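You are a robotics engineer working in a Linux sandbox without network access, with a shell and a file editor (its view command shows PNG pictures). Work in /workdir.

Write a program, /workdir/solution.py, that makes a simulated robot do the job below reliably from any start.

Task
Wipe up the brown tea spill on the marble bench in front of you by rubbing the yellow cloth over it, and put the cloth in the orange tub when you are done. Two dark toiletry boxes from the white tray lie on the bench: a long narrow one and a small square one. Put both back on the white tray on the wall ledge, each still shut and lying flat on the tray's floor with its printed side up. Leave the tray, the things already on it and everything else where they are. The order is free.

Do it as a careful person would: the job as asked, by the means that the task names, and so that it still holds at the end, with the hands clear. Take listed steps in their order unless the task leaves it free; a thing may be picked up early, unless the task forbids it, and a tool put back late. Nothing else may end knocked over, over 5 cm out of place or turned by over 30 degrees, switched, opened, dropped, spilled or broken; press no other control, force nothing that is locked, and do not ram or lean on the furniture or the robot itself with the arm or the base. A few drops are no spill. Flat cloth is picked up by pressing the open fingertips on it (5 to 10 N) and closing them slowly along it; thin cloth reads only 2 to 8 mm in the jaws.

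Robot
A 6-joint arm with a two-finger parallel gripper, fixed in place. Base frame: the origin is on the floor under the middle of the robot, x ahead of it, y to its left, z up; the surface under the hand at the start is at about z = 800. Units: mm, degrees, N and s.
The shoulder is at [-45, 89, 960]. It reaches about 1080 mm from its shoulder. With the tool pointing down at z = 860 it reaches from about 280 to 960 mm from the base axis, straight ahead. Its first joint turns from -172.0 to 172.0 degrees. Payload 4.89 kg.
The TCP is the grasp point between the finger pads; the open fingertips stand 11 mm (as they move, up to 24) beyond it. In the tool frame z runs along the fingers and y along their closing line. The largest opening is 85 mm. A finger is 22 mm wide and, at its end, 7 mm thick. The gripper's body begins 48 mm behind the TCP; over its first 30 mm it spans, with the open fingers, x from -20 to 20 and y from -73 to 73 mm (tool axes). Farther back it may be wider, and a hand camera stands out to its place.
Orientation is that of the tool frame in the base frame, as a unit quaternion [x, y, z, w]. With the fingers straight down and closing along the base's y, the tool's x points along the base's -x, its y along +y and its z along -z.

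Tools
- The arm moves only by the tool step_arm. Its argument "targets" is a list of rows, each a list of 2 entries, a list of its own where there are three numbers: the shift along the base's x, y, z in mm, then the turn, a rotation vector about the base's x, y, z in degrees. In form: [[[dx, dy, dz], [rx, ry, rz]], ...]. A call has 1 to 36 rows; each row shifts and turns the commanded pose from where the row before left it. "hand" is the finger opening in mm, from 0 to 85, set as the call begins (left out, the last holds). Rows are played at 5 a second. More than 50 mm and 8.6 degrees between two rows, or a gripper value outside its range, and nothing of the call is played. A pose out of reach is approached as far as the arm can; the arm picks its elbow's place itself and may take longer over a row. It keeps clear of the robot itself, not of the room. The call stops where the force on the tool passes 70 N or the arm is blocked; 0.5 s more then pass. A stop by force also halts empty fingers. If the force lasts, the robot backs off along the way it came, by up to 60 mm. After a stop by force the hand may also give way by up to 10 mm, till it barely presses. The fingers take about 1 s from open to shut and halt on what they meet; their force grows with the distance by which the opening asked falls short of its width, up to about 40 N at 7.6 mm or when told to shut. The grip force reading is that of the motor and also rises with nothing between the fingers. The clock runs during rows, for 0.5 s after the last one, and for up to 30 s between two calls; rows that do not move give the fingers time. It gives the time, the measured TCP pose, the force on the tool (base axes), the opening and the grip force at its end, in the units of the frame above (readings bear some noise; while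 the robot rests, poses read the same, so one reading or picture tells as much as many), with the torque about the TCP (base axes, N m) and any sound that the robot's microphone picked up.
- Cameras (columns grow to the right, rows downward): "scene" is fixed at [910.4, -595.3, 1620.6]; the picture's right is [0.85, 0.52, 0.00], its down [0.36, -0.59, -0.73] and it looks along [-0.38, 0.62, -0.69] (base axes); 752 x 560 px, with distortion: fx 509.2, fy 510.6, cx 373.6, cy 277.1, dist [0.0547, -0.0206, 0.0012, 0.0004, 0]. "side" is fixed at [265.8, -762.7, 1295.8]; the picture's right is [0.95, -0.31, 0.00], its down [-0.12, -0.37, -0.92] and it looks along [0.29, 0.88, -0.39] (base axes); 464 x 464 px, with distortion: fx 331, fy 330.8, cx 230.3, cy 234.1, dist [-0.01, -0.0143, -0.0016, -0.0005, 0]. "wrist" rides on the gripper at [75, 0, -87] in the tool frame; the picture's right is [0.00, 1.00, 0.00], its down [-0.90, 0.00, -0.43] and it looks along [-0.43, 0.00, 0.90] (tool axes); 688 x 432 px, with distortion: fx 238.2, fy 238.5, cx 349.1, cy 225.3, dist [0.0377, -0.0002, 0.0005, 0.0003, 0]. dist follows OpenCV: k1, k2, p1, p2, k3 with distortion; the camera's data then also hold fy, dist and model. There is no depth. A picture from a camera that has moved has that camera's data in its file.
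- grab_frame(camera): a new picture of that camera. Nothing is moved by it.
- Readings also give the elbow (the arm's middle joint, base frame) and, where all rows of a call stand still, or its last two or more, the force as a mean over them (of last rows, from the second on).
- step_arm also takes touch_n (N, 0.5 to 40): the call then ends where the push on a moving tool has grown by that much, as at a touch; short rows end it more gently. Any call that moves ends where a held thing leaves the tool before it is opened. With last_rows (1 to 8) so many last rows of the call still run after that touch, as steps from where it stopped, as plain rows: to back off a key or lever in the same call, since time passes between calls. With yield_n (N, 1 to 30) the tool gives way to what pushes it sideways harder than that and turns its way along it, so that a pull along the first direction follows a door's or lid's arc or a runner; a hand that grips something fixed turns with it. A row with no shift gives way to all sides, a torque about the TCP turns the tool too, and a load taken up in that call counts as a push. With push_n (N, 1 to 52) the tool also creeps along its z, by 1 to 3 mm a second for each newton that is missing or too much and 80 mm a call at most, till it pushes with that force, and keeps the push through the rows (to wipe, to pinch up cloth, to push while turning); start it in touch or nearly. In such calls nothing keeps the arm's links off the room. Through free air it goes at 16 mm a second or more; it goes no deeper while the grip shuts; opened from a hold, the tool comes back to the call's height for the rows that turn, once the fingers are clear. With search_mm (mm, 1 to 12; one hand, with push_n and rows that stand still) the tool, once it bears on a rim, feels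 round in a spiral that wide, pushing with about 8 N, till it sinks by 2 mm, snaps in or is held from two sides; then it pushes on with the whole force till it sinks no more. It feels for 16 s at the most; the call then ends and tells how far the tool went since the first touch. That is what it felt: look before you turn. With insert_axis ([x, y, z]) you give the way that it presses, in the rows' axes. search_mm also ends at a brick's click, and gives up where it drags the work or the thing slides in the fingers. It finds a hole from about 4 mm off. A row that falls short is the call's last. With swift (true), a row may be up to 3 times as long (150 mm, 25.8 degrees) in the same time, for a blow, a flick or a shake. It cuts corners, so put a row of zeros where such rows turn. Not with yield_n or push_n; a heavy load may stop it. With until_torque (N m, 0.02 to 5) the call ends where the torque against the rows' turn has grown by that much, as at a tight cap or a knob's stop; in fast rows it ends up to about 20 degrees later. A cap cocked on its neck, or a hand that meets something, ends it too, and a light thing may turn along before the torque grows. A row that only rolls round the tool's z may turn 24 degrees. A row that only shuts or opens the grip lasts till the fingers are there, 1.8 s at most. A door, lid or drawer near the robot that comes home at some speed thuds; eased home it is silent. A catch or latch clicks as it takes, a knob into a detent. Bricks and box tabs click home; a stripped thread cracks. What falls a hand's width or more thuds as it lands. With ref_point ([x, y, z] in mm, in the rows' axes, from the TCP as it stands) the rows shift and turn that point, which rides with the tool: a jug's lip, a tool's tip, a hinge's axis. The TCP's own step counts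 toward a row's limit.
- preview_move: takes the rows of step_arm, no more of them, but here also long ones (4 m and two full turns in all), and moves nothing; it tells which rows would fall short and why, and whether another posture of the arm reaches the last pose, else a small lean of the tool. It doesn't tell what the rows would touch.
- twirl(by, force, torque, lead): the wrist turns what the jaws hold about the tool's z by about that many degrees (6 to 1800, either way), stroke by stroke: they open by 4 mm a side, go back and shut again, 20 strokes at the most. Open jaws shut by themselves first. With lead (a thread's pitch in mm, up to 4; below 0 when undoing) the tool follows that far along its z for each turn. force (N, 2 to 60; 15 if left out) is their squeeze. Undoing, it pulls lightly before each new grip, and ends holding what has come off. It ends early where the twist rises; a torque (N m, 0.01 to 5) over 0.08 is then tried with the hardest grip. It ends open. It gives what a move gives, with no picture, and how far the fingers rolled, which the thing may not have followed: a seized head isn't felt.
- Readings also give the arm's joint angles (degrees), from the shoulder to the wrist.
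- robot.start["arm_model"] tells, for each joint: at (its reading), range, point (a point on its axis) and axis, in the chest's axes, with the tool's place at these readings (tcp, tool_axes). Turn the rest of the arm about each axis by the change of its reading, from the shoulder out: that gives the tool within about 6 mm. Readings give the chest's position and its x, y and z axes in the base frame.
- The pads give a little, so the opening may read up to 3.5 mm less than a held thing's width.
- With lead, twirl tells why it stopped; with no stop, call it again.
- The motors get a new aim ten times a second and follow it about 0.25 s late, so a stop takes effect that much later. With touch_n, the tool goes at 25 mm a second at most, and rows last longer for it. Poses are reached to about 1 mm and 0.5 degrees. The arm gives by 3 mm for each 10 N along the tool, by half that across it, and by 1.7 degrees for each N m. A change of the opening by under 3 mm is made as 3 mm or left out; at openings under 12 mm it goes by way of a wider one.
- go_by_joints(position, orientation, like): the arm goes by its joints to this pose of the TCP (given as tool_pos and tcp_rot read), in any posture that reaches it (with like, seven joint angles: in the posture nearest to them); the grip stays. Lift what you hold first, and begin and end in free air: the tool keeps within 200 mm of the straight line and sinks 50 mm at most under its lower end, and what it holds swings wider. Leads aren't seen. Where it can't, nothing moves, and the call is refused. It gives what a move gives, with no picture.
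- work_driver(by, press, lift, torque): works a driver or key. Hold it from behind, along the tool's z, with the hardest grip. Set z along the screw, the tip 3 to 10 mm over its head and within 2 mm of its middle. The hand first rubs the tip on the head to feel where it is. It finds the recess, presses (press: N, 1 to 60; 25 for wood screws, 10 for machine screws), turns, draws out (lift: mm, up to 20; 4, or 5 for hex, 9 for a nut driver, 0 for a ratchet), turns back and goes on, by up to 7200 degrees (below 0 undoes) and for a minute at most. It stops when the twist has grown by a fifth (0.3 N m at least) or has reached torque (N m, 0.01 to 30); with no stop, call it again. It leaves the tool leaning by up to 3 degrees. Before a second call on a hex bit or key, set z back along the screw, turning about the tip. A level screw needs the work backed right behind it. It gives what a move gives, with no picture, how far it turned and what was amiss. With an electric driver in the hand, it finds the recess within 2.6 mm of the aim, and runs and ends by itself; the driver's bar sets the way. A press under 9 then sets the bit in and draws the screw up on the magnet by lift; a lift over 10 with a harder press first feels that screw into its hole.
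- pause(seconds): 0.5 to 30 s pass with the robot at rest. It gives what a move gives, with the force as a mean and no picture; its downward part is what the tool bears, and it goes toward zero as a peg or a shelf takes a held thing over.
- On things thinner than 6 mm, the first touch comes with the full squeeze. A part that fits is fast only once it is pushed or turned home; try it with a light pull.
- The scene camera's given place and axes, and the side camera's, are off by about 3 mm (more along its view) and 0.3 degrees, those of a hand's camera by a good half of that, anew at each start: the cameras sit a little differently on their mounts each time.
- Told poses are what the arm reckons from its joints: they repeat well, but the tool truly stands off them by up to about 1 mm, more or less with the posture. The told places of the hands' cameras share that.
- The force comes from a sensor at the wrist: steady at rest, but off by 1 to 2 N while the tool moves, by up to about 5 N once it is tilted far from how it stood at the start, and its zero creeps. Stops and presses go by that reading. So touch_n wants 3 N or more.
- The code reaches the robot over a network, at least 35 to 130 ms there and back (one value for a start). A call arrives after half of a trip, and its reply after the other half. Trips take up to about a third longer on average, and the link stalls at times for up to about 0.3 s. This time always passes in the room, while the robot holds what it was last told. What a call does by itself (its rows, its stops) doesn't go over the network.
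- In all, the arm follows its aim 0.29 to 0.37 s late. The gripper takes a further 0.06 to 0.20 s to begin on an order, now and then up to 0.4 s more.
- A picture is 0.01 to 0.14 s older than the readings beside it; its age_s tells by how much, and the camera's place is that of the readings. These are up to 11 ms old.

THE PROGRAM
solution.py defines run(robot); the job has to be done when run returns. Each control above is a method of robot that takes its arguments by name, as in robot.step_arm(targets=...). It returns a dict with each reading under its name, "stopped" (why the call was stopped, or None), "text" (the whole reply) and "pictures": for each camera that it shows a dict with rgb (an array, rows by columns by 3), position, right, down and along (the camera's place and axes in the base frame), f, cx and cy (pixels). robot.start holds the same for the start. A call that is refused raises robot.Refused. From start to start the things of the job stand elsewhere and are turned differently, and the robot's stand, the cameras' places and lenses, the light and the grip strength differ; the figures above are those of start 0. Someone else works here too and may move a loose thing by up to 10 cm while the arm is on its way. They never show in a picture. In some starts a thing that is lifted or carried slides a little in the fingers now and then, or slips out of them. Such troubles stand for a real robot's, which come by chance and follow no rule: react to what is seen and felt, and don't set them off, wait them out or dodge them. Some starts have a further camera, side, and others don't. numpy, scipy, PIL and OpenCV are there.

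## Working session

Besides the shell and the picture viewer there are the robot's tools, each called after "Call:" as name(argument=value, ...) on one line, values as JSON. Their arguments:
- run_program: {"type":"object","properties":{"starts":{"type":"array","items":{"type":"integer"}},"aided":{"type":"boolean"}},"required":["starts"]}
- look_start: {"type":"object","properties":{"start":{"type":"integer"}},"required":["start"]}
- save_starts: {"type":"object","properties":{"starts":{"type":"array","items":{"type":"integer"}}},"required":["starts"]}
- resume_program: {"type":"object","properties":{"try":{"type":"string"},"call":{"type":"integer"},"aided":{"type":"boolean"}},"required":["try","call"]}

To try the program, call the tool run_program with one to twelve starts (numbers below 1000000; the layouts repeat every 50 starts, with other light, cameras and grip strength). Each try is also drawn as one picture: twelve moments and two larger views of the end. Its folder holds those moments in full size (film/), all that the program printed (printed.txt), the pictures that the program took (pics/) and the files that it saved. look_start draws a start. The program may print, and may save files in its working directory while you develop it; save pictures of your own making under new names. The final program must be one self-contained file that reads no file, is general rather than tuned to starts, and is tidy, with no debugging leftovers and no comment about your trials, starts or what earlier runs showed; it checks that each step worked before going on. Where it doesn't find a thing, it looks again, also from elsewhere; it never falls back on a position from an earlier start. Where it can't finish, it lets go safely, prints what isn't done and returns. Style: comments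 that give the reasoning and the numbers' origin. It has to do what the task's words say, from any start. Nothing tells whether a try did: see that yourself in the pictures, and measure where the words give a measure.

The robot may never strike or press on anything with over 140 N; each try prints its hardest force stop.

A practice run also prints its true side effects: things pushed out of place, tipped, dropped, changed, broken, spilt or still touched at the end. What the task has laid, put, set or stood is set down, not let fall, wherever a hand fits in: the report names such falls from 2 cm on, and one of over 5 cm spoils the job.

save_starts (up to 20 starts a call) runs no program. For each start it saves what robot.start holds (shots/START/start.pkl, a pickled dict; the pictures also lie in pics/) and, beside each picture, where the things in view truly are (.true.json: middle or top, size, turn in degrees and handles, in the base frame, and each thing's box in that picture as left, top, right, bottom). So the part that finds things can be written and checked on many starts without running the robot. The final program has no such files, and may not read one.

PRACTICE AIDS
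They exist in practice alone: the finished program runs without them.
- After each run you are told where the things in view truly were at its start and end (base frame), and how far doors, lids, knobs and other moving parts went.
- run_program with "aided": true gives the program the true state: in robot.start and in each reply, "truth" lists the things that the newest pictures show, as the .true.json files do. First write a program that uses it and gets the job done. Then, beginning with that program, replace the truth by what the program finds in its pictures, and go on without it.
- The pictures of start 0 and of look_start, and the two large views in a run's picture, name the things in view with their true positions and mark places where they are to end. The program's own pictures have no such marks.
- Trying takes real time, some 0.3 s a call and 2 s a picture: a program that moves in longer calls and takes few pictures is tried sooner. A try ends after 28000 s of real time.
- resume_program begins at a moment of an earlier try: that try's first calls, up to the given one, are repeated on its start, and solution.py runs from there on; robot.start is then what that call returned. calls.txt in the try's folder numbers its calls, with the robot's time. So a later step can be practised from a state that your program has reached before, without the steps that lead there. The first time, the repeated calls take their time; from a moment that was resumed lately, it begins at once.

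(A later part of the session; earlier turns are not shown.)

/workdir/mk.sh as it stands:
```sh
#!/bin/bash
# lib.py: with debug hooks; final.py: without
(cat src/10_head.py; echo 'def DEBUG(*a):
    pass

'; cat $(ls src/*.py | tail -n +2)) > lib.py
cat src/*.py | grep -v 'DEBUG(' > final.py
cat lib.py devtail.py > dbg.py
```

```bash
cd /workdir && cat src/50_job.py devtail.py
```

```text
# ------------------------------------------------------------------------------- the job

CLUTTER_TOP = BENCH_Z + 150     # the measuring jug, 145 mm, is the tallest thing on the bench
BOTTLE_TOP = BENCH_Z + 255      # the spray bottle that stands in the tub
SURVEY_Z = BENCH_Z + 330        # the hand clears the bottle, and its camera sees across the bench
CLOTH_HANG = 105.               # how far the gathered cloth hangs under the TCP
HOVER = 45.                     # fingertips and a held box are then above the low things
TRIES = 5


@dataclass
class Carton:
    """One of the two boxes, and what is known of it."""
    name: str
    size: np.ndarray
    grip: float                 # opening that squeezes it with some 15 N; a full grip crushes card
    last_seen: np.ndarray = None
    laid: Place = None          # where it was set down, in the tray's frame


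class Job:
    def __init__(self, robot):
        self.arm = Arm(robot)
        self.troubles = (Trouble, robot.Refused)
        self.cartons = [Carton('long box', LONG_BOX, 24), Carton('square box', SQUARE_BOX, 49)]
        self.views = []                       # the newest survey
        self.tub = self.bottle = self.spill = self.cloth_seen = None
        self.tray = self.tray_views = self.tray_things = None
        self.held = self.taken_from = None    # 'cloth' or a Carton, and the tool's pose then
        self.wiped = False

    # ---- getting about

    def travel(self, pos, axes, **options):
        """Goes up over the clutter, across, and down to a pose."""
        arm = self.arm
        top = CLUTTER_TOP
        if self.tub is None or (self.bottle is not None and np.linalg.norm(
                np.linspace(arm.pos, pos, 30)[:, :2] - self.bottle, axis=1).min() < 190):
            top = BOTTLE_TOP                  # 190: the hand's and the bottle's reach, and a margin
        level = top + 15 + (CLOTH_HANG if self.held == 'cloth' else 30)
        if arm.pos[2] < level - 5:
            arm.go(arm.reachable(at_height(arm.pos, level), arm.axes), step=30)
        if pos[2] < level - 5:
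            arm.go(arm.reachable(at_height(pos, level), axes), axes, **options)
            arm.go(pos, axes, step=25)
        else:
            arm.go(pos, axes, **options)

    def look(self, camera='wrist'):
        view = self.arm.look(camera)
        if self.held == 'cloth':
            view.usable[ndimage.binary_dilation(is_cloth(view), iterations=5)] = 0
        return view

    def look_down(self, xy, z, heading=0., lean=-10.):
        """A picture from above xy, or as near as the arm gets. This lean keeps the fingers aside."""
        axes = attitude(heading, lean)
        pos = at_height(np.asarray(xy)[:2] - (axes @ CAMERA)[:2], z)
        self.travel(self.arm.reachable(pos, axes), axes, **({} if self.held else {'hand': 85}))
        return self.look()

    def survey(self, wide=False):
        """Looks over the bench from several places; wide takes others, over the ledge too."""
        stations = [(400, -220), (400, 120), (400, 460)]
        if wide:
            stations = [(330, -330), (330, 0), (330, 300), (330, 600),
                        (620, 380), (760, 130), (620, -50), (760, -230)]
        if self.arm.pos[1] > 120:
            stations.reverse()
        self.views = [self.look('scene')] + [self.look_down(xy, SURVEY_Z) for xy in stations]
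        self.views.append(self.look('scene'))

    def search(self, name, find):
        """What find sees in the survey; failing that in a new one, then in one from elsewhere."""
        for wide in (None, False, True):
            if wide is not None:
                self.survey(wide)
            found = find(self.views) if self.views else None
            if found is not None:
                return found
        raise Missing(f'the {name} is nowhere to be seen')

    def lower_to_touch(self, pos, axes=None, step=3.):
        """Sinks towards pos; True if something was met on the way."""
        return not self.arm.move(pos, axes, step=step, touch_n=4)

    def still_holding(self):
        if self.held is None:
            return False
        empty = 0 if self.held == 'cloth' else self.held.grip
        return self.arm.opening > empty + 1.2 and self.arm.squeeze > 4

    def let_go(self):
        """Opens the jaws and lifts them clear."""
        self.arm.stay(4, hand=85 if self.held == 'cloth' else float(self.held.size[1] + RELEASE_GAP))
        self.held = None
        self.arm.move(self.arm.pos + HOVER * UP, step=12)

    def free_hand(self):
        """After trouble: sets down what is held where it came from, and lifts the hand."""
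        arm = self.arm
        arm.stay(1)
        if not self.still_holding():
            self.held = None
        if arm.pos[2] < CLUTTER_TOP - 70:
            arm.move(arm.pos + HOVER * UP, step=15)
        if self.held:
            pos, axes = self.taken_from
            self.travel(pos + HOVER * UP, axes)
            self.lower_to_touch(pos - 5 * UP, axes)
            self.let_go()

    # ---- the cloth

    def take_cloth(self):
        arm = self.arm
        if self.cloth_seen is None:
            self.cloth_seen = self.search('yellow cloth', find_cloth)[0].xy
        found = find_cloth([self.look_down(self.cloth_seen, SURVEY_Z - 30)])
        self.views = []
        if found is None:
            self.cloth_seen = None
            raise Trouble('the cloth is not where it was last seen')
        cloth, size = found
        self.cloth_seen = cloth.xy
        bearing = arm.bearing(cloth.xy)
        axes = attitude(bearing + wrap(cloth.yaw + 90 - bearing, 180))    # the jaws shut lengthwise
        above = arm.reachable(at_height(cloth.xy, BENCH_Z + 85), axes)
        opening = float(np.clip(size[0] - 35, 50, 85))
        self.travel(above, axes, hand=opening)
        pinched = above + at_height(outline((40, opening + 10), 10), 0) @ axes.T
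        share, count = vote([self.look()], is_cloth, at_height(pinched, BENCH_Z + 15))
        if share.sum() < .7 * count.sum():
            raise Trouble('the cloth has moved')
        arm.move(at_height(above, BENCH_Z + 5), axes, touch_n=5)
        if arm.pos[2] > BENCH_Z + 60:
            raise Trouble('the fingers met something above the cloth')
        arm.stay(3, push_n=7)
        for width in np.linspace(opening, 0, 5)[1:]:       # in steps, so that they shut slowly
            arm.stay(2, push_n=7, hand=float(width))
        self.held, self.taken_from = 'cloth', (arm.pos, axes)
        arm.go(above + 40 * UP, axes, step=20)
        if not self.still_holding():
            raise Trouble('the cloth did not come up')

    def rub(self, spots, crosswise):
        """Rubs over the spots in overlapping strokes along y, or along x."""
        arm, axes = self.arm, attitude()
        order = slice(None, None, -1 if crosswise else 1)
        low, high = spots.min(0)[order], spots.max(0)[order]
        # The cloth is pressed down over some 30 mm, under the fingertips.
        lanes = np.linspace(low[0], high[0], int((high[0] - low[0]) / 22) + 2)
        ends = [low[1] - 15, high[1] + 15]
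        way = [arm.reachable(at_height(np.array([lane, end])[order], BENCH_Z + 35), axes)
               for i, lane in enumerate(lanes) for end in ends[::(-1) ** i]]
        if arm.pos[2] > BENCH_Z + 60:
            self.travel(at_height(way[0], BENCH_Z + 75), axes)
            if not self.lower_to_touch(at_height(way[0], BENCH_Z + 15), axes, step=10):
                raise Trouble('the bench was not felt under the cloth')
            arm.stay(3, push_n=10)
        rows = []
        for start, end in zip([arm.pos] + way, way):
            stroke = at_height(end - start, 0)
            count = int(np.linalg.norm(stroke) / 15) + 1                  # up to 75 mm/s
            rows += [(stroke / count, np.zeros(3))] * count
        if not arm.play(rows, push_n=10) or not self.still_holding():
            raise Trouble(f'the rubbing was cut short ({arm.stopped})')

    def tea_left(self):
        """Points of the spill and its surroundings that still show tea, or were not seen."""
        middle = self.spill.mean(0)
        grid = around(middle, np.ptp(self.spill, axis=0) / 2 + 40, 2)
        # Two views, since the lamp's glare may hide a patch in one.
        views = [self.look_down(middle + (0, side), CLUTTER_TOP + 120, lean=0) for side in (-70, 70)]
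        share, count = vote(views, is_tea, at_height(grid.xy, BENCH_Z))
        away = KDTree(self.spill).query(grid.xy)[0]
        left = ((share > .4) & (away < 35)) | ((count == 0) & (away < 3))
        return grid.xy[ndimage.binary_opening(left)]

    def wipe(self):
        if self.spill is None:
            self.spill = self.search('spill', find_spill)
        if not self.held:
            self.take_cloth()
        spots = self.spill
        for _ in range(3):
            for crosswise in (False, True, False):         # a single pass leaves a faint film
                self.rub(spots, crosswise)
            spots = self.tea_left()
            DEBUG('tea left', len(spots))
            if not len(spots):
                return
        raise Trouble('some tea still shows')

    def stow_cloth(self):
        arm = self.arm
        if not self.held:
            self.take_cloth()
        for _ in range(3):
            # The half away from the bottle; 55 mm leaves the spread cloth inside the tub's floor.
            end = 0 if self.bottle is None else -np.sign(self.tub.to_own(self.bottle)[0])
            spot = self.tub.to_base([55 * end, 0])
            bearing = arm.bearing(spot)
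            axes = attitude(bearing + wrap(self.tub.yaw + 90 - bearing, 180))
            self.travel(arm.reachable(at_height(spot, BENCH_Z + TUB[2] + CLOTH_HANG + 40), axes), axes)
            found = find_tub([self.look(), self.look('scene')])
            DEBUG('tub', self.tub, self.bottle, found)
            if found and np.linalg.norm(found[0].xy - self.tub.xy) < 30:
                break
            self.views = []
            self.tub, self.bottle = self.search('tub', find_tub)
        arm.go(at_height(spot, BENCH_Z + TUB[2] + 35), axes, step=25)
        arm.move(at_height(spot, BENCH_Z + 32), axes, touch_n=3)
        if arm.pos[2] > BENCH_Z + TUB[2]:
            raise Trouble('something is in the way in the tub')
        self.let_go()
        self.cloth_seen = spot
        view = self.look_down(spot, SURVEY_Z - 30)
        grid = around(spot, 250, 4)
        cloth = vote([view], is_cloth, at_height(grid.xy, BENCH_Z + TUB[2]))[0] > .5
        inside = outside(self.tub.to_own(grid.xy[cloth]), TUB) < -8
        DEBUG('cloth in tub', inside.sum() * 16, len(inside) * 16)
        if inside.sum() * grid.cell ** 2 < 2000 or inside.mean() < .93:
            raise Trouble('the cloth does not lie inside the tub')

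    # ---- the tray and the boxes

    def note_tray(self, place):
        """The tray looks the same from both ends; its frame keeps to the end it had."""
        if self.tray is not None:
            place.yaw = self.tray.yaw + wrap(place.yaw - self.tray.yaw, 180)
        self.tray = place

    def inspect_tray(self):
        """Takes close views of the tray; the first also tell what lay on it to begin with."""
        for _ in range(2):
            if self.tray is None:
                self.note_tray(self.search('tray', find_tray))
            stations = [((-90, 50), -60, 0), ((-150, 150), 0, 5), ((-150, -150), 0, 5),
                        ((-90, -50), 60, 0)]
            if self.arm.angles()[0] > 0:
                stations.reverse()
            views = [self.look_down(self.tray.xy + offset, CLUTTER_TOP + 130, heading, lean)
                     for offset, heading, lean in stations]
            found = find_tray(views)
            if found is not None:
                break
            self.views = []
            self.note_tray(self.search('tray', find_tray))
        else:
            raise Trouble('the tray does not show clearly')
        if self.tray_things is None:
            self.arm.camera_error = calibrate_camera(views, found)
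            for view in views:
                view.position += self.arm.camera_error @ view.axes
            found = fit_tray(views, found, 6)[0]
        self.note_tray(found)
        self.tray_views = views
        DEBUG('tray at', self.tray, self.arm.camera_error)
        if self.tray_things is None:
            self.tray_things = room_on_tray(views, self.tray)

    def find_box(self, views, carton, grid):
        """The carton as a Box, or None. What belongs on the tray is not taken for it."""
        def allowed(xy):
            return self.tray_things(self.tray.to_own(xy)) > 3

        close = [view for view in views if view.position[2] < SURVEY_Z + 150]
        best, found = .5, None
        for guess in box_guesses(views, carton.size, grid, allowed, 5):
            box, score = fit_box(close, guess, (20, 20, 5, 2, 2, 15))
            DEBUG('box', carton.name, box.middle, round(box.yaw), round(box.tilt), round(score, 2)) if score > .3 else 0
            if score > best and allowed(box.middle[None])[0] and shows_print(close, box):
                best, found = score, box
        return found

    def locate(self, carton):
        """Looks at a carton from four places. Returns it and the obstacles round it."""
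        if carton.last_seen is None:
            carton.last_seen = self.search(
                carton.name, lambda views: self.find_box(views, carton, work_area(3))).middle[:2]
        views = [self.look_down(carton.last_seen + offset, SURVEY_Z - 20)
                 for offset in ((20, 140), (-80, 45), (80, -45), (-20, -140))]
        box = self.find_box(views, carton, around(carton.last_seen, 300, 3))
        if box is None:
            carton.last_seen, self.views = None, []
            raise Trouble('it is not where it was last seen')
        carton.last_seen = box.middle[:2]
        base = box.middle[2] - box.size[2] / 2
        low = at_height(around(box.middle, 130, 4).xy, base + 16)
        points = np.vstack([skyline(views, box.middle)[::3], low[vote(views, is_thing, low)[0] > .9]])
        beside = outside(Place(box.middle[:2], box.yaw).to_own(points), box.size) > 12
        DEBUG('skyline', points)
        return box, points[beside & (points[:, 2] > base + 15)]

    def take_box(self, carton, box, grip):
        arm = self.arm
        pos, axes = grip_pose(box, *grip)
        self.travel(pos + HOVER * UP, axes, hand=float(box.size[1] + APPROACH_GAP))
        seen, score = fit_box([self.look()], box, (10, 10, .5, .5, .5, 8))
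        DEBUG('hover', seen.middle - box.middle, round(seen.yaw - box.yaw, 1), round(score, 2))
        if score < .4 or np.linalg.norm(seen.middle - box.middle) > 8:
            raise Trouble('it has moved')
        pos, axes = grip_pose(seen, *grip)
        if self.lower_to_touch(pos, axes, step=5) and arm.pos[2] > pos[2] + 4:
            raise Trouble('the fingers met something beside it')
        arm.stay(4, hand=carton.grip)
        self.held, self.taken_from = carton, (arm.pos, arm.axes)
        if not self.still_holding() or abs(arm.opening - box.size[1]) > 5:
            self.let_go()
            raise Trouble('the jaws did not close on it')
        arm.go(pos + HOVER * UP, step=15)

    def lay_box(self, carton, laying, lean):
        arm, size = self.arm, carton.size
        hold = Box(grip_offset(size, lean), attitude(0, lean).T, size)     # in the tool frame

        def target():
            axes = (turn('z', self.tray.yaw + laying.place.yaw) @ turn('x', laying.roll)
                    @ hold.axes.T)
            middle = at_height(self.tray.to_base(laying.place.xy), TRAY_FLOOR_Z + size[2] / 2)
            return middle - axes @ hold.middle, axes

        pos, axes = target()
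        self.travel(pos + HOVER * UP, axes)
        view = self.look()
        box, score = fit_box([view], Box(arm.pos + arm.axes @ hold.middle, arm.axes @ hold.axes, size),
                             (4, .5, 3, .5, 4, .5))
        view.hide(box.corners())
        DEBUG('in hand', arm.axes.T @ (box.middle - arm.pos) - hold.middle, Rotation.from_matrix((arm.axes @ hold.axes).T @ box.axes).as_rotvec(degrees=True), round(score, 2), fit_tray([view], self.tray))
        if not self.still_holding():
            raise Trouble('it slipped out of the fingers')
        if not self.lower_to_touch(pos - 8 * UP, axes):
            raise Trouble('the tray was not felt under it')
        DEBUG('touch', arm.pos[2] - pos[2])
        self.let_go()
        carton.laid, carton.last_seen = laying.place, self.tray.to_base(laying.place.xy)

    def lies_well(self, carton):
        """Whether the newest views show it flat on the tray's floor, printed side up."""
        if carton.laid is None:
            return False
        guess = Box(at_height(self.tray.to_base(carton.laid.xy), TRAY_FLOOR_Z + carton.size[2] / 2),
                    turn('z', self.tray.yaw + carton.laid.yaw), carton.size)
        box, score = fit_box(self.tray_views, guess, (10, 10, 4, 3, 3, 8), (8, 5, 3))
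        spare = -outside(self.tray.to_own(box.corners()), TRAY_FLOOR, 15).max()
        lifted = box.corners()[:, 2].max() - TRAY_FLOOR_Z - carton.size[2]
        DEBUG('lies', carton.name, box.middle, box.middle - guess.middle, round(box.tilt), round(score, 2), round(spare), round(lifted))
        return score > .4 and spare > -3 and lifted < 8 and shows_print(self.tray_views, box)

    def return_box(self, carton):
        if self.tray_views is None:
            self.inspect_tray()
        if self.lies_well(carton):
            return
        carton.laid = None
        box, obstacles = self.locate(carton)
        waiting = [other.size for other in self.cartons if other is not carton and not other.laid]
        plans = plan_layings(self.arm, carton.size, self.tray,
                             room_on_tray(self.tray_views, self.tray), *waiting)
        grip = plan_grip(self.arm, box, obstacles, {lean: plan.cost for lean, plan in plans.items()})
        DEBUG('plan', grip, plans[grip[1]])
        self.take_box(carton, box, grip)
        self.tray_views = None
        self.lay_box(carton, plans[grip[1]], grip[1])
        self.inspect_tray()
        if not self.lies_well(carton):
            raise Trouble('it does not lie flat on the floor of the tray')

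    # ---- the whole

    def look_round(self):
        self.tub, self.bottle = self.search('tub', find_tub)
        self.inspect_tray()
        for carton in self.cartons:
            box = self.find_box(self.views, carton, work_area(3))
            carton.last_seen = box and box.middle[:2]

    def attempt(self, aim, step, *arguments):
        """Runs a step, and again after trouble. True once it has worked."""
        for _ in range(TRIES):
            try:
                step(*arguments)
                return True
            except self.troubles as trouble:
                print(f'{aim}: {trouble}')
                hopeless = isinstance(trouble, Missing)
            if self.held == 'cloth':
                self.cloth_seen = self.arm.pos[:2]
            elif self.held:
                self.held.last_seen = self.arm.pos[:2]
            try:
                self.free_hand()
            except self.troubles as trouble:
                print(f'freeing the hand: {trouble}')
            if hopeless:
                break
        return False


def run(robot):
    job = Job(robot)
    steps = [('looking round', job.look_round), ('wiping up the tea', job.wipe),
             ('putting the cloth in the tub', job.stow_cloth)]
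    steps += [(f'laying the {carton.name} on the tray', job.return_box, carton)
              for carton in job.cartons]
    undone = [aim for aim, *step in steps if not job.attempt(aim, *step)]
    print('Not done: ' + '; '.join(undone) if undone else 'All done.')


np.set_printoptions(precision=1, suppress=True, legacy='1.25')
_n = [0]
def _log(s): open('log.txt', 'a').write(s.replace('array', '') + '\n')
def DEBUG(*a):
    if a[0] == 'skyline':
        _n[0] += 1; np.save(f'sky{_n[0]}.npy', a[1]); return
    _log('# ' + ' '.join(map(str, a)))
_print = print
def print(*a):
    _log('! ' + ' '.join(map(str, a))); _print(' '.join(map(str, a))[:150])
class Spy:
    def __init__(s, robot):
        s.r = robot; s.start = robot.start; s.Refused = robot.Refused
    def step_arm(s, **k):
        r = s.r.step_arm(**k); n = len(k.pop('targets'))
        extra = [l for l in r['text'].split('\n') if 'sound' in l or 'heard' in l]
        _log(f"{n} {k} -> {r['t']} {r['tool_pos']} {r['contact_force']} w{r['width']} f{r['finger_force']} b{r['joint angles'][3]:.0f} {(r['stopped'] or '')[:90]} {extra or ''}")
        return r
    def grab_frame(s, **k):
        _log(f"look {k['camera']}")
        return s.r.grab_frame(**k)
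_run = run
def run(robot): _run(Spy(robot))
```

```bash
cd /workdir && ./mk.sh && cp dbg.py solution.py && cat ed.py dev.py mont.py tfind.py
```

```text
def sub(f,a,b):
    s=open(f).read();assert s.count(a)==1,(f,a,s.count(a));open(f,'w').write(s.replace(a,b))
def between(f,a,b,new):
    s=open(f).read();i=s.index(a);j=s.index(b,i) if b else len(s);open(f,'w').write(s[:i]+new+s[j:])
import cv2,numpy as np,json,pickle
def load(s): return pickle.load(open(f'shots/{s}/start.pkl','rb'))
def truth(s):
    T={}
    for c in ['scene','wrist','side']:
        try:
            for t in json.load(open(f'shots/{s}/pics/000_{c}.true.json'))['things']: T[t['name']]=t
        except FileNotFoundError: pass
    return T
def loadpic(png):
    p=json.load(open(png[:-4]+'.json'))
    p={k:(np.array(v) if isinstance(v,list) else v) for k,v in p.items()}
    p['rgb']=cv2.imread(png)[:,:,::-1].copy()
    return p
def project(p,P):
    d=np.asarray(P,float)-p['position']
    z=d@p['along'];z=np.where(z>1,z,np.nan)
    x=d@p['right']/z;y=d@p['down']/z
    k1,k2,p1,p2,k3=p['dist'];r=x*x+y*y
    g=1+k1*r+k2*r*r+k3*r**3
    return np.stack([p['cx']+p['f']*(x*g+2*p1*x*y+p2*(r+2*x*x)),p['cy']+p['fy']*(y*g+p1*(r+2*y*y)+2*p2*x*y)],-1)
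def ortho(p,x0,x1,y0,y1,z,res=1.0,grid=0):
    X,Y=np.meshgrid(np.arange(x0,x1,res),np.arange(y1,y0,-res))
    uv=np.nan_to_num(project(p,np.stack([X,Y,np.full_like(X,z)],-1)),nan=-9).astype(np.float32)
    im=cv2.remap(p['rgb'],uv[...,0],uv[...,1],cv2.INTER_CUBIC)[:,:,::-1].copy()
    if grid:
        for x in range(int(np.ceil(x0/grid))*grid,int(x1),grid):
            c=int((x-x0)/res);cv2.line(im,(c,0),(c,im.shape[0]),(0,160,160),1);cv2.putText(im,str(x),(c+2,12),0,0.4,(0,255,255))
        for y in range(int(np.ceil(y0/grid))*grid,int(y1),grid):
            c=int((y1-y)/res);cv2.line(im,(0,c),(im.shape[1],c),(0,160,160),1);cv2.putText(im,str(y),(2,c-2),0,0.4,(0,255,255))
    return im
class FakeArm:
    def __init__(s,p,w=85):
        C=np.array([p['right'],p['down'],p['along']]).T
        M=np.array([[0,1,0],[-.9025,0,-.4307],[-.4307,0,.9025]]).T
        s.axes=C@M.T;s.pos=p['position']-s.axes@[75,0,-87];s.opening=w
def view(png,w=85):
    import lib
    p=loadpic(png);a=FakeArm(p,w);return lib.View(p,[a.pos+q@a.axes.T for q in lib.finger_parts(w)] if 'wrist' in png else [])
def show(v,mask=True):
    im=np.clip(v.rgb[:,:,::-1]*170,0,255).astype(np.uint8).copy()
    if mask: im[v.usable==0,2]=np.maximum(im[v.usable==0,2],110)
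    return im
import sys,cv2,numpy as np
def mont(files,out,cols=3,scale=1.0,labels=None):
    ims=[]
    for i,f in enumerate(files):
        im=cv2.imread(f) if isinstance(f,str) else f.copy()
        im=cv2.resize(im,None,fx=scale,fy=scale,interpolation=cv2.INTER_AREA if scale<1 else cv2.INTER_CUBIC)
        cv2.putText(im,str(labels[i]) if labels else (f[-28:] if isinstance(f,str) else str(i)),(4,16),0,0.5,(0,255,255),1)
        ims.append(im)
    h=max(i.shape[0] for i in ims);w=max(i.shape[1] for i in ims)
    rows=(len(ims)+cols-1)//cols
    M=np.zeros((rows*h,cols*w,3),np.uint8)
    for i,im in enumerate(ims):
        M[i//cols*h:i//cols*h+im.shape[0],i%cols*w:i%cols*w+im.shape[1]]=im
    cv2.imwrite(out,M)
if __name__=='__main__':
    mont(sys.argv[4:],sys.argv[1],int(sys.argv[2]),float(sys.argv[3]))
from dev import *
import lib,glob,time
from lib import *
np.set_printoptions(precision=1,suppress=True,legacy='1.25')
for s,R,ti,bi in [(s,f'004_start{s}',[12,13,-1],(range(14,17),range(23,26))) for s in (0,4,5,7)]+[(1,'005_start1',[4,5,6],(range(16,20),range(25,29)))]:
    T=truth(s);C=lambda n:np.array(T[n]['centre'])
    fs=sorted(glob.glob(f'runs/{R}/pics/*wrist.png'))
    t0=time.time()
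    W=[view(fs[i]) for i in ti];p=find_tray(W);t1=time.time();e=calibrate_camera(W,p)
    def vw(i):
        v=view(fs[i]);v.position+=e@v.axes;return v
    q,sc=fit_tray([vw(i) for i in ti],p,6)
    print(s,'tray',p.xy-C('amenity tray')[:2],'err',e,q.xy-C('amenity tray')[:2],round(sc,2),round(t1-t0,1),round(time.time()-t1,1))
    V=[view(f'shots/{s}/pics/000_scene.png')]+[vw(i) for i in (1,2,3)]
    for n,size,ii in zip(('dental kit box','soap box'),(LONG_BOX,SQUARE_BOX),bi):
        for W,g in ((V,work_area(3)),([vw(i) for i in ii],around(C(n),250,3))):
            o=[]
            for b in box_guesses(W,size,g,lambda xy:1,5):
                f,sc=fit_box([w for w in W if w.position[2]<1300],b,(20,20,5,2,2,15))
                if sc>.3: o.append((f.middle-C(n),round(f.tilt),round(sc,2)))
            print('  ',n,*o)
```

Call:
run_program(starts=[2,3,6,8,9,10])

```text
start 2: the program ran to its end; ended at 230 s after 116 calls; force stops 0; side effects: none; picture: runs/006_start2/film.png
truly, at the start (base frame, mm): microfibre cloth middle [325.0, 502.0, 811.0], its own corners [[240.0, 532.0, 803.0], [247.0, 515.0, 806.0], [234.0, 503.0, 804.0], [242.0, 528.0, 821.0]], 30% lying open; cleaning tub middle [643.0, 541.0, 841.0], turned -47.0 degrees; soap box middle [520.0, -60.0, 808.0], turned -90.0 degrees; amenity tray middle [962.0, 122.0, 808.0], turned -89.0 degrees; dental kit box middle [380.0, -100.0, 810.0], turned -90.0 degrees; nail brush middle [545.0, 180.0, 817.0], turned -96.0 degrees; glass cloth middle [595.0, 53.0, 811.0], its own corners [[534.0, 114.0, 803.0], [530.0, 104.0, 808.0], [516.0, 95.0, 811.0], [537.0, 115.0, 818.0]], 28% lying open; soap box flap middle [520.0, -33.0, 808.0], turned to 0.0 degrees (shut 0.0, open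 88.0); dental kit box flap middle [380.0, -4.0, 810.0], turned to 0.0 degrees (shut 0.0, open 88.0); sponge middle [630.0, 195.0, 816.0]; basin plug middle [540.0, 265.0, 813.0], turned -90.0 degrees; lid middle [640.0, -130.0, 849.0], turned -90.0 degrees; soap wrapper middle [584.0, -119.0, 807.0], its own corners [[555.0, -94.0, 800.0], [554.0, -143.0, 800.0], [614.0, -144.0, 800.0], [615.0, -95.0, 800.0]], 70% lying open; lid middle [635.0, -170.0, 849.0], turned -90.0 degrees; bath gel miniature middle [640.0, -130.0, 827.0], turned -90.0 degrees; tumbler middle [545.0, -180.0, 846.0], turned -90.0 degrees
truly, at the end (base frame, mm): microfibre cloth middle [677.0, 510.0, 827.0], its own corners [[638.0, 502.0, 808.0], [611.0, 520.0, 814.0], [596.0, 506.0, 815.0], [606.0, 530.0, 829.0]], 23% lying open; cleaning tub middle [643.0, 541.0, 841.0], turned -47.0 degrees; soap box middle [984.0, 45.0, 811.0], turned -6.0 degrees; amenity tray middle [962.0, 122.0, 808.0], turned -89.0 degrees; dental kit box middle [930.0, 115.0, 813.0], turned 84.0 degrees; dental kit box flap middle [920.0, 20.0, 813.0], turned to 0.0 degrees (shut 0.0, open 88.0); soap box flap middle [958.0, 48.0, 811.0], turned to 0.0 degrees (shut 0.0, open 88.0); shower cap box middle [1012.0, 144.0, 811.0], turned -94.0 degrees; shampoo miniature middle [1004.0, 239.0, 813.0], turned -89.0 degrees; fan switch middle [1073.0, 175.0, 1313.0], turned to -9.0 degrees (shut -9.0, open 9.0); light switch middle [1073.0, 203.0, 1315.0], turned to 9.0 degrees (shut -9.0, open 9.0); lid middle [1026.0, 239.0, 813.0], turned -89.0 degrees; sponge middle [630.0, 195.0, 816.0]; glass cloth middle [595.0, 53.0, 811.0], its own corners [[534.0, 114.0, 803.0], [530.0, 104.0, 808.0], [516.0, 95.0, 811.0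], [537.0, 115.0, 818.0]], 28% lying open; lid middle [640.0, -130.0, 849.0], turned -90.0 degrees; nail brush middle [545.0, 180.0, 817.0], turned -96.0 degrees
truly, parts that move: soap box flap turns from 0 (shut) to 88 (open) degrees: 0 at the start, 0 to 0 on the way, 0 at the end; dental kit box flap turns from 0 (shut) to 88 (open) degrees: 0 at the start, 0 to 0 on the way, 0 at the end; spray trigger turns from 0 (shut) to 20 (open) degrees: -0 at the start, -0 to -0 on the way, -0 at the end; fan switch turns from -9 (shut) to 9 (open) degrees: -9 at the start, -9 to -9 on the way, -9 at the end; light switch turns from -9 (shut) to 9 (open) degrees: 9 at the start, 9 to 9 on the way, 9 at the end; shower cap box flap turns from 0 (shut) to 88 (open) degrees: 0 at the start, 0 to 0 on the way, 0 at the end; basin tap lever turns from 0 (shut) to 25 (open) degrees: -0 at the start, -0 to -0 on the way, -0 at the end; tap collar turns from -45 (shut) to 45 (open) degrees: -0 at the start, -0 to -0 on the way, -0 at the end
All done.

start 3: the program ran to its end; ended at 226 s after 116 calls; force stops 0; side effects: none; picture: runs/006_start3/film.png
truly, at the start (base frame, mm): microfibre cloth middle [325.0, 502.0, 811.0], its own corners [[240.0, 532.0, 803.0], [247.0, 514.0, 806.0], [234.0, 503.0, 804.0], [242.0, 528.0, 821.0]], 30% lying open; cleaning tub middle [644.0, 541.0, 841.0], turned -47.0 degrees; soap box middle [520.0, -60.0, 808.0], turned -90.0 degrees; amenity tray middle [973.0, 135.0, 808.0], turned -93.0 degrees; dental kit box middle [380.0, -100.0, 810.0], turned -90.0 degrees; soap box flap middle [520.0, -33.0, 808.0], turned to 0.0 degrees (shut 0.0, open 88.0); lid middle [640.0, -130.0, 849.0], turned -90.0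 degrees; glass cloth middle [595.0, 53.0, 811.0], its own corners [[534.0, 114.0, 803.0], [530.0, 103.0, 808.0], [516.0, 94.0, 811.0], [537.0, 115.0, 818.0]], 28% lying open; lid middle [635.0, -170.0, 849.0], turned -90.0 degrees; tumbler middle [545.0, -180.0, 846.0], turned -90.0 degrees; dental kit box flap middle [380.0, -4.0, 810.0], turned to 0.0 degrees (shut 0.0, open 88.0); soap wrapper middle [584.0, -119.0, 807.0], its own corners [[555.0, -94.0, 800.0], [554.0, -143.0, 800.0], [614.0, -144.0, 800.0], [615.0, -96.0, 800.0]], 70% lying open; bath gel miniature middle [640.0, -130.0, 827.0], turned -90.0 degrees; nail brush middle [545.0, 180.0, 817.0], turned -96.0 degrees; lotion miniature middle [635.0, -170.0, 827.0], turned -90.0 degrees; measuring jug middle [576.0, -280.0, 873.0], turned 180.0 degrees
truly, at the end (base frame, mm): microfibre cloth middle [684.0, 489.0, 827.0], its own corners [[638.0, 480.0, 808.0], [630.0, 484.0, 812.0], [601.0, 494.0, 808.0], [614.0, 513.0, 811.0]], 23% lying open; cleaning tub middle [644.0, 541.0, 841.0], turned -47.0 degrees; soap box middle [989.0, 66.0, 811.0], turned -4.0 degrees; amenity tray middle [973.0, 135.0, 808.0], turned -93.0 degrees; dental kit box middle [932.0, 119.0, 813.0], turned 87.0 degrees; soap box flap middle [962.0, 68.0, 811.0], turned to 0.0 degrees (shut 0.0, open 88.0); shower cap box middle [1025.0, 152.0, 811.0], turned -98.0 degrees; fan switch middle [1073.0, 175.0, 1313.0], turned to -9.0 degrees (shut -9.0, open 9.0); shower cap box flap middle [1028.0, 179.0, 811.0], turned to 0.0 degrees (shut 0.0, open 88.0); light switch middle [1073.0, 203.0, 1315.0], turned to 9.0 degrees (shut -9.0, open 9.0); shampoo miniature middle [1024.0, 248.0, 813.0], turned -93.0 degrees; lid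 middle [1046.0, 246.0, 813.0], turned -93.0 degrees; sponge middle [630.0, 195.0, 816.0]; glass cloth middle [595.0, 53.0, 811.0], its own corners [[534.0, 114.0, 803.0], [530.0, 103.0, 808.0], [516.0, 94.0, 811.0], [537.0, 115.0, 818.0]], 28% lying open; nail brush middle [545.0, 180.0, 817.0], turned -96.0 degrees; lid middle [640.0, -130.0, 849.0], turned -90.0 degrees
truly, parts that move: soap box flap turns from 0 (shut) to 88 (open) degrees: 0 at the start, 0 to 0 on the way, 0 at the end; dental kit box flap turns from 0 (shut) to 88 (open) degrees: 0 at the start, 0 to 0 on the way, 0 at the end; spray trigger turns from 0 (shut) to 20 (open) degrees: -0 at the start, -0 to -0 on the way, -0 at the end; fan switch turns from -9 (shut) to 9 (open) degrees: -9 at the start, -9 to -9 on the way, -9 at the end; shower cap box flap turns from 0 (shut) to 88 (open) degrees: 0 at the start, 0 to 0 on the way, 0 at the end; light switch turns from -9 (shut) to 9 (open) degrees: 9 at the start, 9 to 9 on the way, 9 at the end; basin tap lever turns from 0 (shut) to 25 (open) degrees: -0 at the start, -0 to -0 on the way, -0 at the end; tap collar turns from -45 (shut) to 45 (open) degrees: -0 at the start, -0 to -0 on the way, -0 at the end
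All done.

start 6: the program ran to its end; ended at 230 s after 117 calls; force stops 0; side effects: none; picture: runs/006_start6/film.png
truly, at the start (base frame, mm): microfibre cloth middle [325.0, 402.0, 811.0], its own corners [[240.0, 432.0, 803.0], [247.0, 414.0, 806.0], [234.0, 403.0, 804.0], [242.0, 428.0, 821.0]], 30% lying open; cleaning tub middle [644.0, 441.0, 841.0], turned -47.0 degrees; soap box middle [520.0, -160.0, 808.0], turned -90.0 degrees; amenity tray middle [954.0, 26.0, 808.0], turned -3.0 degrees; dental kit box middle [380.0, -200.0, 810.0], turned -90.0 degrees; glass cloth middle [595.0, -47.0, 811.0], its own corners [[534.0, 14.0, 803.0], [530.0, 3.0, 808.0], [516.0, -6.0, 811.0], [537.0, 15.0, 818.0]], 28% lying open; nail brush middle [545.0, 80.0, 817.0], turned -96.0 degrees; soap box flap middle [520.0, -133.0, 808.0], turned to 0.0 degrees (shut 0.0, open 88.0); sponge middle [630.0, 95.0, 816.0]; lid middle [640.0, -230.0, 849.0], turned -90.0 degrees; lid middle [635.0, -270.0, 849.0], turned -90.0 degrees; bath gel miniature middle [640.0, -230.0, 827.0], turned -90.0 degrees; dental kit box flap middle [380.0, -104.0, 810.0], turned to 0.0 degrees (shut 0.0, open 88.0); soap wrapper middle [584.0, -219.0, 807.0], its own corners [[555.0, -194.0, 800.0], [554.0, -243.0, 800.0], [614.0, -244.0, 800.0], [615.0, -196.0, 800.0]], 70% lying open; basin plug middle [540.0, 165.0, 813.0], turned -90.0 degrees; tumbler middle [545.0, -280.0, 846.0], turned -90.0 degrees
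truly, at the end (base frame, mm): microfibre cloth middle [678.0, 403.0, 829.0], its own corners [[650.0, 379.0, 808.0], [616.0, 405.0, 808.0], [601.0, 396.0, 810.0], [610.0, 416.0, 813.0]], 21% lying open; cleaning tub middle [644.0, 441.0, 841.0], turned -47.0 degrees; soap box middle [1029.0, 51.0, 811.0], turned -3.0 degrees; amenity tray middle [954.0, 26.0, 808.0], turned -3.0 degrees; dental kit box middle [940.0, -5.0, 813.0], turned -10.0 degrees; dental kit box flap middle [846.0, 13.0, 813.0], turned to 0.0 degrees (shut 0.0, open 88.0); shampoo miniature middle [842.0, 78.0, 814.0], turned -3.0 degrees; lid middle [844.0, 100.0, 813.0], turned -3.0 degrees; shower cap box flap middle [911.0, 82.0, 811.0], turned to 0.0 degrees (shut 0.0, open 88.0); shower cap box middle [938.0, 78.0, 811.0], turned -8.0 degrees; soap box flap middle [1002.0, 52.0, 811.0], turned to 0.0 degrees (shut 0.0, open 88.0); fan switch middle [1073.0, 75.0, 1313.0], turned to -9.0 degrees (shut -9.0, open 9.0); light switch middle [1073.0, 103.0, 1315.0], turned to 9.0 degrees (shut -9.0, open 9.0); sponge middle [630.0, 95.0, 816.0]; glass cloth middle [595.0, -47.0, 811.0], its own corners [[534.0, 14.0, 803.0], [530.0, 3.0, 808.0], [516.0, -6.0, 811.0], [537.0, 15.0, 818.0]], 28% lying open; nail brush middle [545.0, 80.0, 817.0], turned -96.0 degrees
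truly, parts that move: soap box flap turns from 0 (shut) to 88 (open) degrees: 0 at the start, 0 to 0 on the way, 0 at the end; dental kit box flap turns from 0 (shut) to 88 (open) degrees: 0 at the start, 0 to 0 on the way, 0 at the end; spray trigger turns from 0 (shut) to 20 (open) degrees: -0 at the start, -0 to -0 on the way, -0 at the end; shower cap box flap turns from 0 (shut) to 88 (open) degrees: 0 at the start, 0 to 0 on the way, 0 at the end; fan switch turns from -9 (shut) to 9 (open) degrees: -9 at the start, -9 to -9 on the way, -9 at the end; light switch turns from -9 (shut) to 9 (open) degrees: 9 at the start, 9 to 9 on the way, 9 at the end; basin tap lever turns from 0 (shut) to 25 (open) degrees: -0 at the start, -0 to -0 on the way, -0 at the end; tap collar turns from -45 (shut) to 45 (open) degrees: -0 at the start, -0 to -0 on the way, -0 at the end
All done.

start 8: the program ran to its end; ended at 232 s after 116 calls; force stops 0; side effects: none; picture: runs/006_start8/film.png
truly, at the start (base frame, mm): microfibre cloth middle [325.0, 452.0, 811.0], its own corners [[240.0, 482.0, 803.0], [247.0, 464.0, 806.0], [234.0, 453.0, 804.0], [242.0, 478.0, 821.0]], 30% lying open; cleaning tub middle [644.0, 491.0, 841.0], turned -47.0 degrees; soap box middle [520.0, -110.0, 808.0], turned -90.0 degrees; amenity tray middle [965.0, 16.0, 808.0], turned 101.0 degrees; dental kit box middle [380.0, -150.0, 810.0], turned -90.0 degrees; nail brush middle [545.0, 130.0, 817.0], turned -96.0 degrees; sponge middle [630.0, 145.0, 816.0]; basin plug middle [540.0, 215.0, 813.0], turned -90.0 degrees; toilet cloth middle [523.0, 309.0, 812.0], its own corners [[476.0, 366.0, 803.0], [471.0, 357.0, 808.0], [455.0, 349.0, 810.0], [474.0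, 366.0, 820.0]], 28% lying open; glass cloth middle [595.0, 3.0, 811.0], its own corners [[534.0, 64.0, 803.0], [530.0, 53.0, 808.0], [516.0, 44.0, 811.0], [537.0, 65.0, 818.0]], 28% lying open; soap box flap middle [520.0, -83.0, 808.0], turned to 0.0 degrees (shut 0.0, open 88.0); dental kit box flap middle [380.0, -54.0, 810.0], turned to 0.0 degrees (shut 0.0, open 88.0)
truly, at the end (base frame, mm): microfibre cloth middle [673.0, 448.0, 826.0], its own corners [[634.0, 445.0, 808.0], [607.0, 463.0, 816.0], [592.0, 451.0, 815.0], [603.0, 472.0, 833.0]], 24% lying open; cleaning tub middle [644.0, 491.0, 841.0], turned -47.0 degrees; soap box middle [913.0, 85.0, 811.0], turned -79.0 degrees; amenity tray middle [965.0, 16.0, 808.0], turned 101.0 degrees; dental kit box middle [977.0, 32.0, 813.0], turned 94.0 degrees; shower cap box middle [919.0, -14.0, 811.0], turned 96.0 degrees; shower cap box flap middle [922.0, -41.0, 811.0], turned to 0.0 degrees (shut 0.0, open 88.0); lid middle [921.0, -110.0, 813.0], turned 101.0 degrees; soap box flap middle [908.0, 111.0, 811.0], turned to 0.0 degrees (shut 0.0, open 88.0); shampoo miniature middle [944.0, -106.0, 813.0], turned 101.0 degrees; fan switch middle [1073.0, 125.0, 1313.0], turned to -9.0 degrees (shut -9.0, open 9.0); light switch middle [1073.0, 153.0, 1315.0], turned to 9.0 degrees (shut -9.0, open 9.0); lid middle [640.0, -180.0, 849.0], turned -90.0 degrees; glass cloth middle [595.0, 3.0, 811.0], its own corners [[534.0, 64.0, 803.0], [530.0, 53.0, 808.0], [516.0, 44.0, 811.0], [537.0, 65.0, 818.0]], 28% lying open; sponge middle [630.0, 145.0, 816.0]; bath gel miniature middle [640.0, -180.0, 827.0], turned -90.0 degrees
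truly, parts that move: soap box flap turns from 0 (shut) to 88 (open) degrees: 0 at the start, 0 to 0 on the way, 0 at the end; dental kit box flap turns from 0 (shut) to 88 (open) degrees: 0 at the start, 0 to 0 on the way, 0 at the end; spray trigger turns from 0 (shut) to 20 (open) degrees: -0 at the start, -0 to -0 on the way, -0 at the end; shower cap box flap turns from 0 (shut) to 88 (open) degrees: 0 at the start, 0 to 0 on the way, 0 at the end; fan switch turns from -9 (shut) to 9 (open) degrees: -9 at the start, -9 to -9 on the way, -9 at the end; light switch turns from -9 (shut) to 9 (open) degrees: 9 at the start, 9 to 9 on the way, 9 at the end; basin tap lever turns from 0 (shut) to 25 (open) degrees: -0 at the start, -0 to -0 on the way, -0 at the end; tap collar turns from -45 (shut) to 45 (open) degrees: -0 at the start, -0 to -0 on the way, -0 at the end
All done.

start 9: the program ran to its end; ended at 223 s after 116 calls; force stops 0; side effects: none; picture: runs/006_start9/film.png
truly, at the start (base frame, mm): microfibre cloth middle [325.0, 502.0, 811.0], its own corners [[240.0, 532.0, 803.0], [247.0, 515.0, 806.0], [234.0, 503.0, 804.0], [242.0, 528.0, 821.0]], 30% lying open; cleaning tub middle [643.0, 541.0, 841.0], turned -47.0 degrees; soap box middle [520.0, -60.0, 808.0], turned -90.0 degrees; amenity tray middle [905.0, 108.0, 808.0], turned -84.0 degrees; dental kit box middle [380.0, -100.0, 810.0], turned -90.0 degrees; measuring jug middle [576.0, -280.0, 873.0], turned 180.0 degrees; tumbler middle [545.0, -180.0, 846.0], turned -90.0 degrees; lid middle [635.0, -170.0, 849.0], turned -90.0 degrees; lid middle [640.0, -130.0, 849.0], turned -90.0 degrees; lotion miniature middle [635.0, -170.0, 827.0], turned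 -90.0 degrees; bath gel miniature middle [640.0, -130.0, 827.0], turned -90.0 degrees; soap wrapper middle [584.0, -119.0, 807.0], its own corners [[555.0, -94.0, 800.0], [554.0, -143.0, 800.0], [614.0, -144.0, 800.0], [615.0, -95.0, 800.0]], 70% lying open; soap wrapper middle [652.0, -211.0, 807.0], its own corners [[630.0, -243.0, 800.0], [679.0, -239.0, 800.0], [673.0, -179.0, 800.0], [625.0, -183.0, 800.0]], 69% lying open; soap box flap middle [520.0, -33.0, 808.0], turned to 0.0 degrees (shut 0.0, open 88.0); dental kit box flap middle [380.0, -4.0, 810.0], turned to 0.0 degrees (shut 0.0, open 88.0); glass cloth middle [595.0, 53.0, 811.0], its own corners [[534.0, 114.0, 803.0], [530.0, 104.0, 808.0], [516.0, 95.0, 811.0], [537.0, 115.0, 818.0]], 28% lying open
truly, at the end (base frame, mm): microfibre cloth middle [678.0, 506.0, 827.0], its own corners [[646.0, 497.0, 808.0], [614.0, 522.0, 808.0], [598.0, 507.0, 809.0], [608.0, 531.0, 818.0]], 23% lying open; cleaning tub middle [643.0, 541.0, 841.0], turned -47.0 degrees; soap box middle [938.0, 57.0, 811.0], turned -1.0 degrees; amenity tray middle [905.0, 108.0, 808.0], turned -84.0 degrees; dental kit box middle [882.0, 95.0, 813.0], turned 89.0 degrees; soap box flap middle [911.0, 58.0, 811.0], turned to 0.0 degrees (shut 0.0, open 88.0); shower cap box middle [953.0, 134.0, 811.0], turned -89.0 degrees; shower cap box flap middle [952.0, 161.0, 811.0], turned to 0.0 degrees (shut 0.0, open 88.0); dental kit box flap middle [880.0, -1.0, 813.0], turned to 0.0 degrees (shut 0.0, open 88.0); shampoo miniature middle [937.0, 228.0, 813.0], turned -84.0 degrees; lid middle [959.0, 230.0, 813.0], turned -84.0 degrees; fan switch middle [1073.0, 175.0, 1313.0], turned to -9.0 degrees (shut -9.0, open 9.0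); light switch middle [1073.0, 203.0, 1315.0], turned to 9.0 degrees (shut -9.0, open 9.0); sponge middle [630.0, 195.0, 816.0]; glass cloth middle [595.0, 53.0, 811.0], its own corners [[534.0, 114.0, 803.0], [530.0, 104.0, 808.0], [516.0, 95.0, 811.0], [537.0, 115.0, 818.0]], 28% lying open; lid middle [640.0, -130.0, 849.0], turned -90.0 degrees
truly, parts that move: soap box flap turns from 0 (shut) to 88 (open) degrees: 0 at the start, 0 to 0 on the way, 0 at the end; dental kit box flap turns from 0 (shut) to 88 (open) degrees: 0 at the start, 0 to 0 on the way, 0 at the end; spray trigger turns from 0 (shut) to 20 (open) degrees: -0 at the start, -0 to -0 on the way, -0 at the end; shower cap box flap turns from 0 (shut) to 88 (open) degrees: 0 at the start, 0 to 0 on the way, 0 at the end; fan switch turns from -9 (shut) to 9 (open) degrees: -9 at the start, -9 to -9 on the way, -9 at the end; light switch turns from -9 (shut) to 9 (open) degrees: 9 at the start, 9 to 9 on the way, 9 at the end; basin tap lever turns from 0 (shut) to 25 (open) degrees: -0 at the start, -0 to -0 on the way, -0 at the end; tap collar turns from -45 (shut) to 45 (open) degrees: -0 at the start, -0 to -0 on the way, -0 at the end
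All done.

start 10: the program ran to its end; ended at 228 s after 116 calls; force stops 0; side effects: none; picture: runs/006_start10/film.png
truly, at the start (base frame, mm): microfibre cloth middle [375.0, 452.0, 811.0], its own corners [[290.0, 482.0, 803.0], [297.0, 465.0, 806.0], [284.0, 453.0, 804.0], [292.0, 478.0, 821.0]], 30% lying open; cleaning tub middle [693.0, 491.0, 841.0], turned -47.0 degrees; soap box middle [570.0, -110.0, 808.0], turned -90.0 degrees; amenity tray middle [992.0, -30.0, 808.0], turned 59.0 degrees; dental kit box middle [430.0, -150.0, 810.0], turned -90.0 degrees; glass cloth middle [645.0, 3.0, 811.0], its own corners [[584.0, 64.0, 803.0], [580.0, 54.0, 808.0], [566.0, 45.0, 811.0], [587.0, 65.0, 818.0]], 28% lying open; lid middle [690.0, -180.0, 849.0], turned -90.0 degrees; soap box flap middle [570.0, -83.0, 808.0], turned to 0.0 degrees (shut 0.0, open 88.0); nail brush middle [595.0, 130.0, 817.0], turned -96.0 degrees; lid middle [685.0, -220.0, 849.0], turned -90.0 degrees; bath gel miniature middle [690.0, -180.0, 827.0], turned -90.0 degrees; sponge middle [680.0, 145.0, 816.0]; soap wrapper middle [634.0, -169.0, 807.0], its own corners [[605.0, -144.0, 800.0], [604.0, -193.0, 800.0], [664.0, -194.0, 800.0], [665.0, -145.0, 800.0]], 70% lying open; lotion miniature middle [685.0, -220.0, 827.0], turned -90.0 degrees; tumbler middle [595.0, -230.0, 846.0], turned -90.0 degrees; dental kit box flap middle [430.0, -54.0, 810.0], turned to 0.0 degrees (shut 0.0, open 88.0)
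truly, at the end (base frame, mm): microfibre cloth middle [726.0, 453.0, 826.0], its own corners [[678.0, 460.0, 808.0], [658.0, 473.0, 814.0], [642.0, 461.0, 813.0], [654.0, 481.0, 830.0]], 24% lying open; cleaning tub middle [693.0, 491.0, 841.0], turned -47.0 degrees; soap box middle [1001.0, 41.0, 811.0], turned -39.0 degrees; amenity tray middle [992.0, -30.0, 808.0], turned 59.0 degrees; dental kit box middle [1005.0, -45.0, 813.0], turned 44.0 degrees; shower cap box flap middle [922.0, -43.0, 811.0], turned to 0.0 degrees (shut 0.0, open 88.0); shower cap box middle [938.0, -22.0, 811.0], turned 54.0 degrees; lid middle [875.0, -95.0, 813.0], turned 59.0 degrees; shampoo miniature middle [895.0, -106.0, 813.0], turned 59.0 degrees; dental kit box flap middle [936.0, -112.0, 813.0], turned to 0.0 degrees (shut 0.0, open 88.0); soap box flap middle [980.0, 58.0, 811.0], turned to 0.0 degrees (shut 0.0, open 88.0); lid middle [690.0, -180.0, 849.0], turned -90.0 degrees; glass cloth middle [645.0, 3.0, 811.0], its own corners [[584.0, 64.0, 803.0], [580.0, 54.0, 808.0], [566.0, 45.0, 811.0], [587.0, 65.0, 818.0]], 28% lying open; bath gel miniature middle [690.0, -180.0, 827.0], turned -90.0 degrees; lid middle [685.0, -220.0, 849.0], turned -90.0 degrees; sponge middle [680.0, 145.0, 816.0]
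truly, parts that move: soap box flap turns from 0 (shut) to 88 (open) degrees: 0 at the start, 0 to 0 on the way, 0 at the end; dental kit box flap turns from 0 (shut) to 88 (open) degrees: 0 at the start, 0 to 0 on the way, 0 at the end; spray trigger turns from 0 (shut) to 20 (open) degrees: -0 at the start, -0 to -0 on the way, -0 at the end; shower cap box flap turns from 0 (shut) to 88 (open) degrees: 0 at the start, 0 to 0 on the way, 0 at the end; fan switch turns from -9 (shut) to 9 (open) degrees: -9 at the start, -9 to -9 on the way, -9 at the end; light switch turns from -9 (shut) to 9 (open) degrees: 9 at the start, 9 to 9 on the way, 9 at the end; basin tap lever turns from 0 (shut) to 25 (open) degrees: -0 at the start, -0 to -0 on the way, -0 at the end; tap collar turns from -45 (shut) to 45 (open) degrees: -0 at the start, -0 to -0 on the way, -0 at the end
All done.
```

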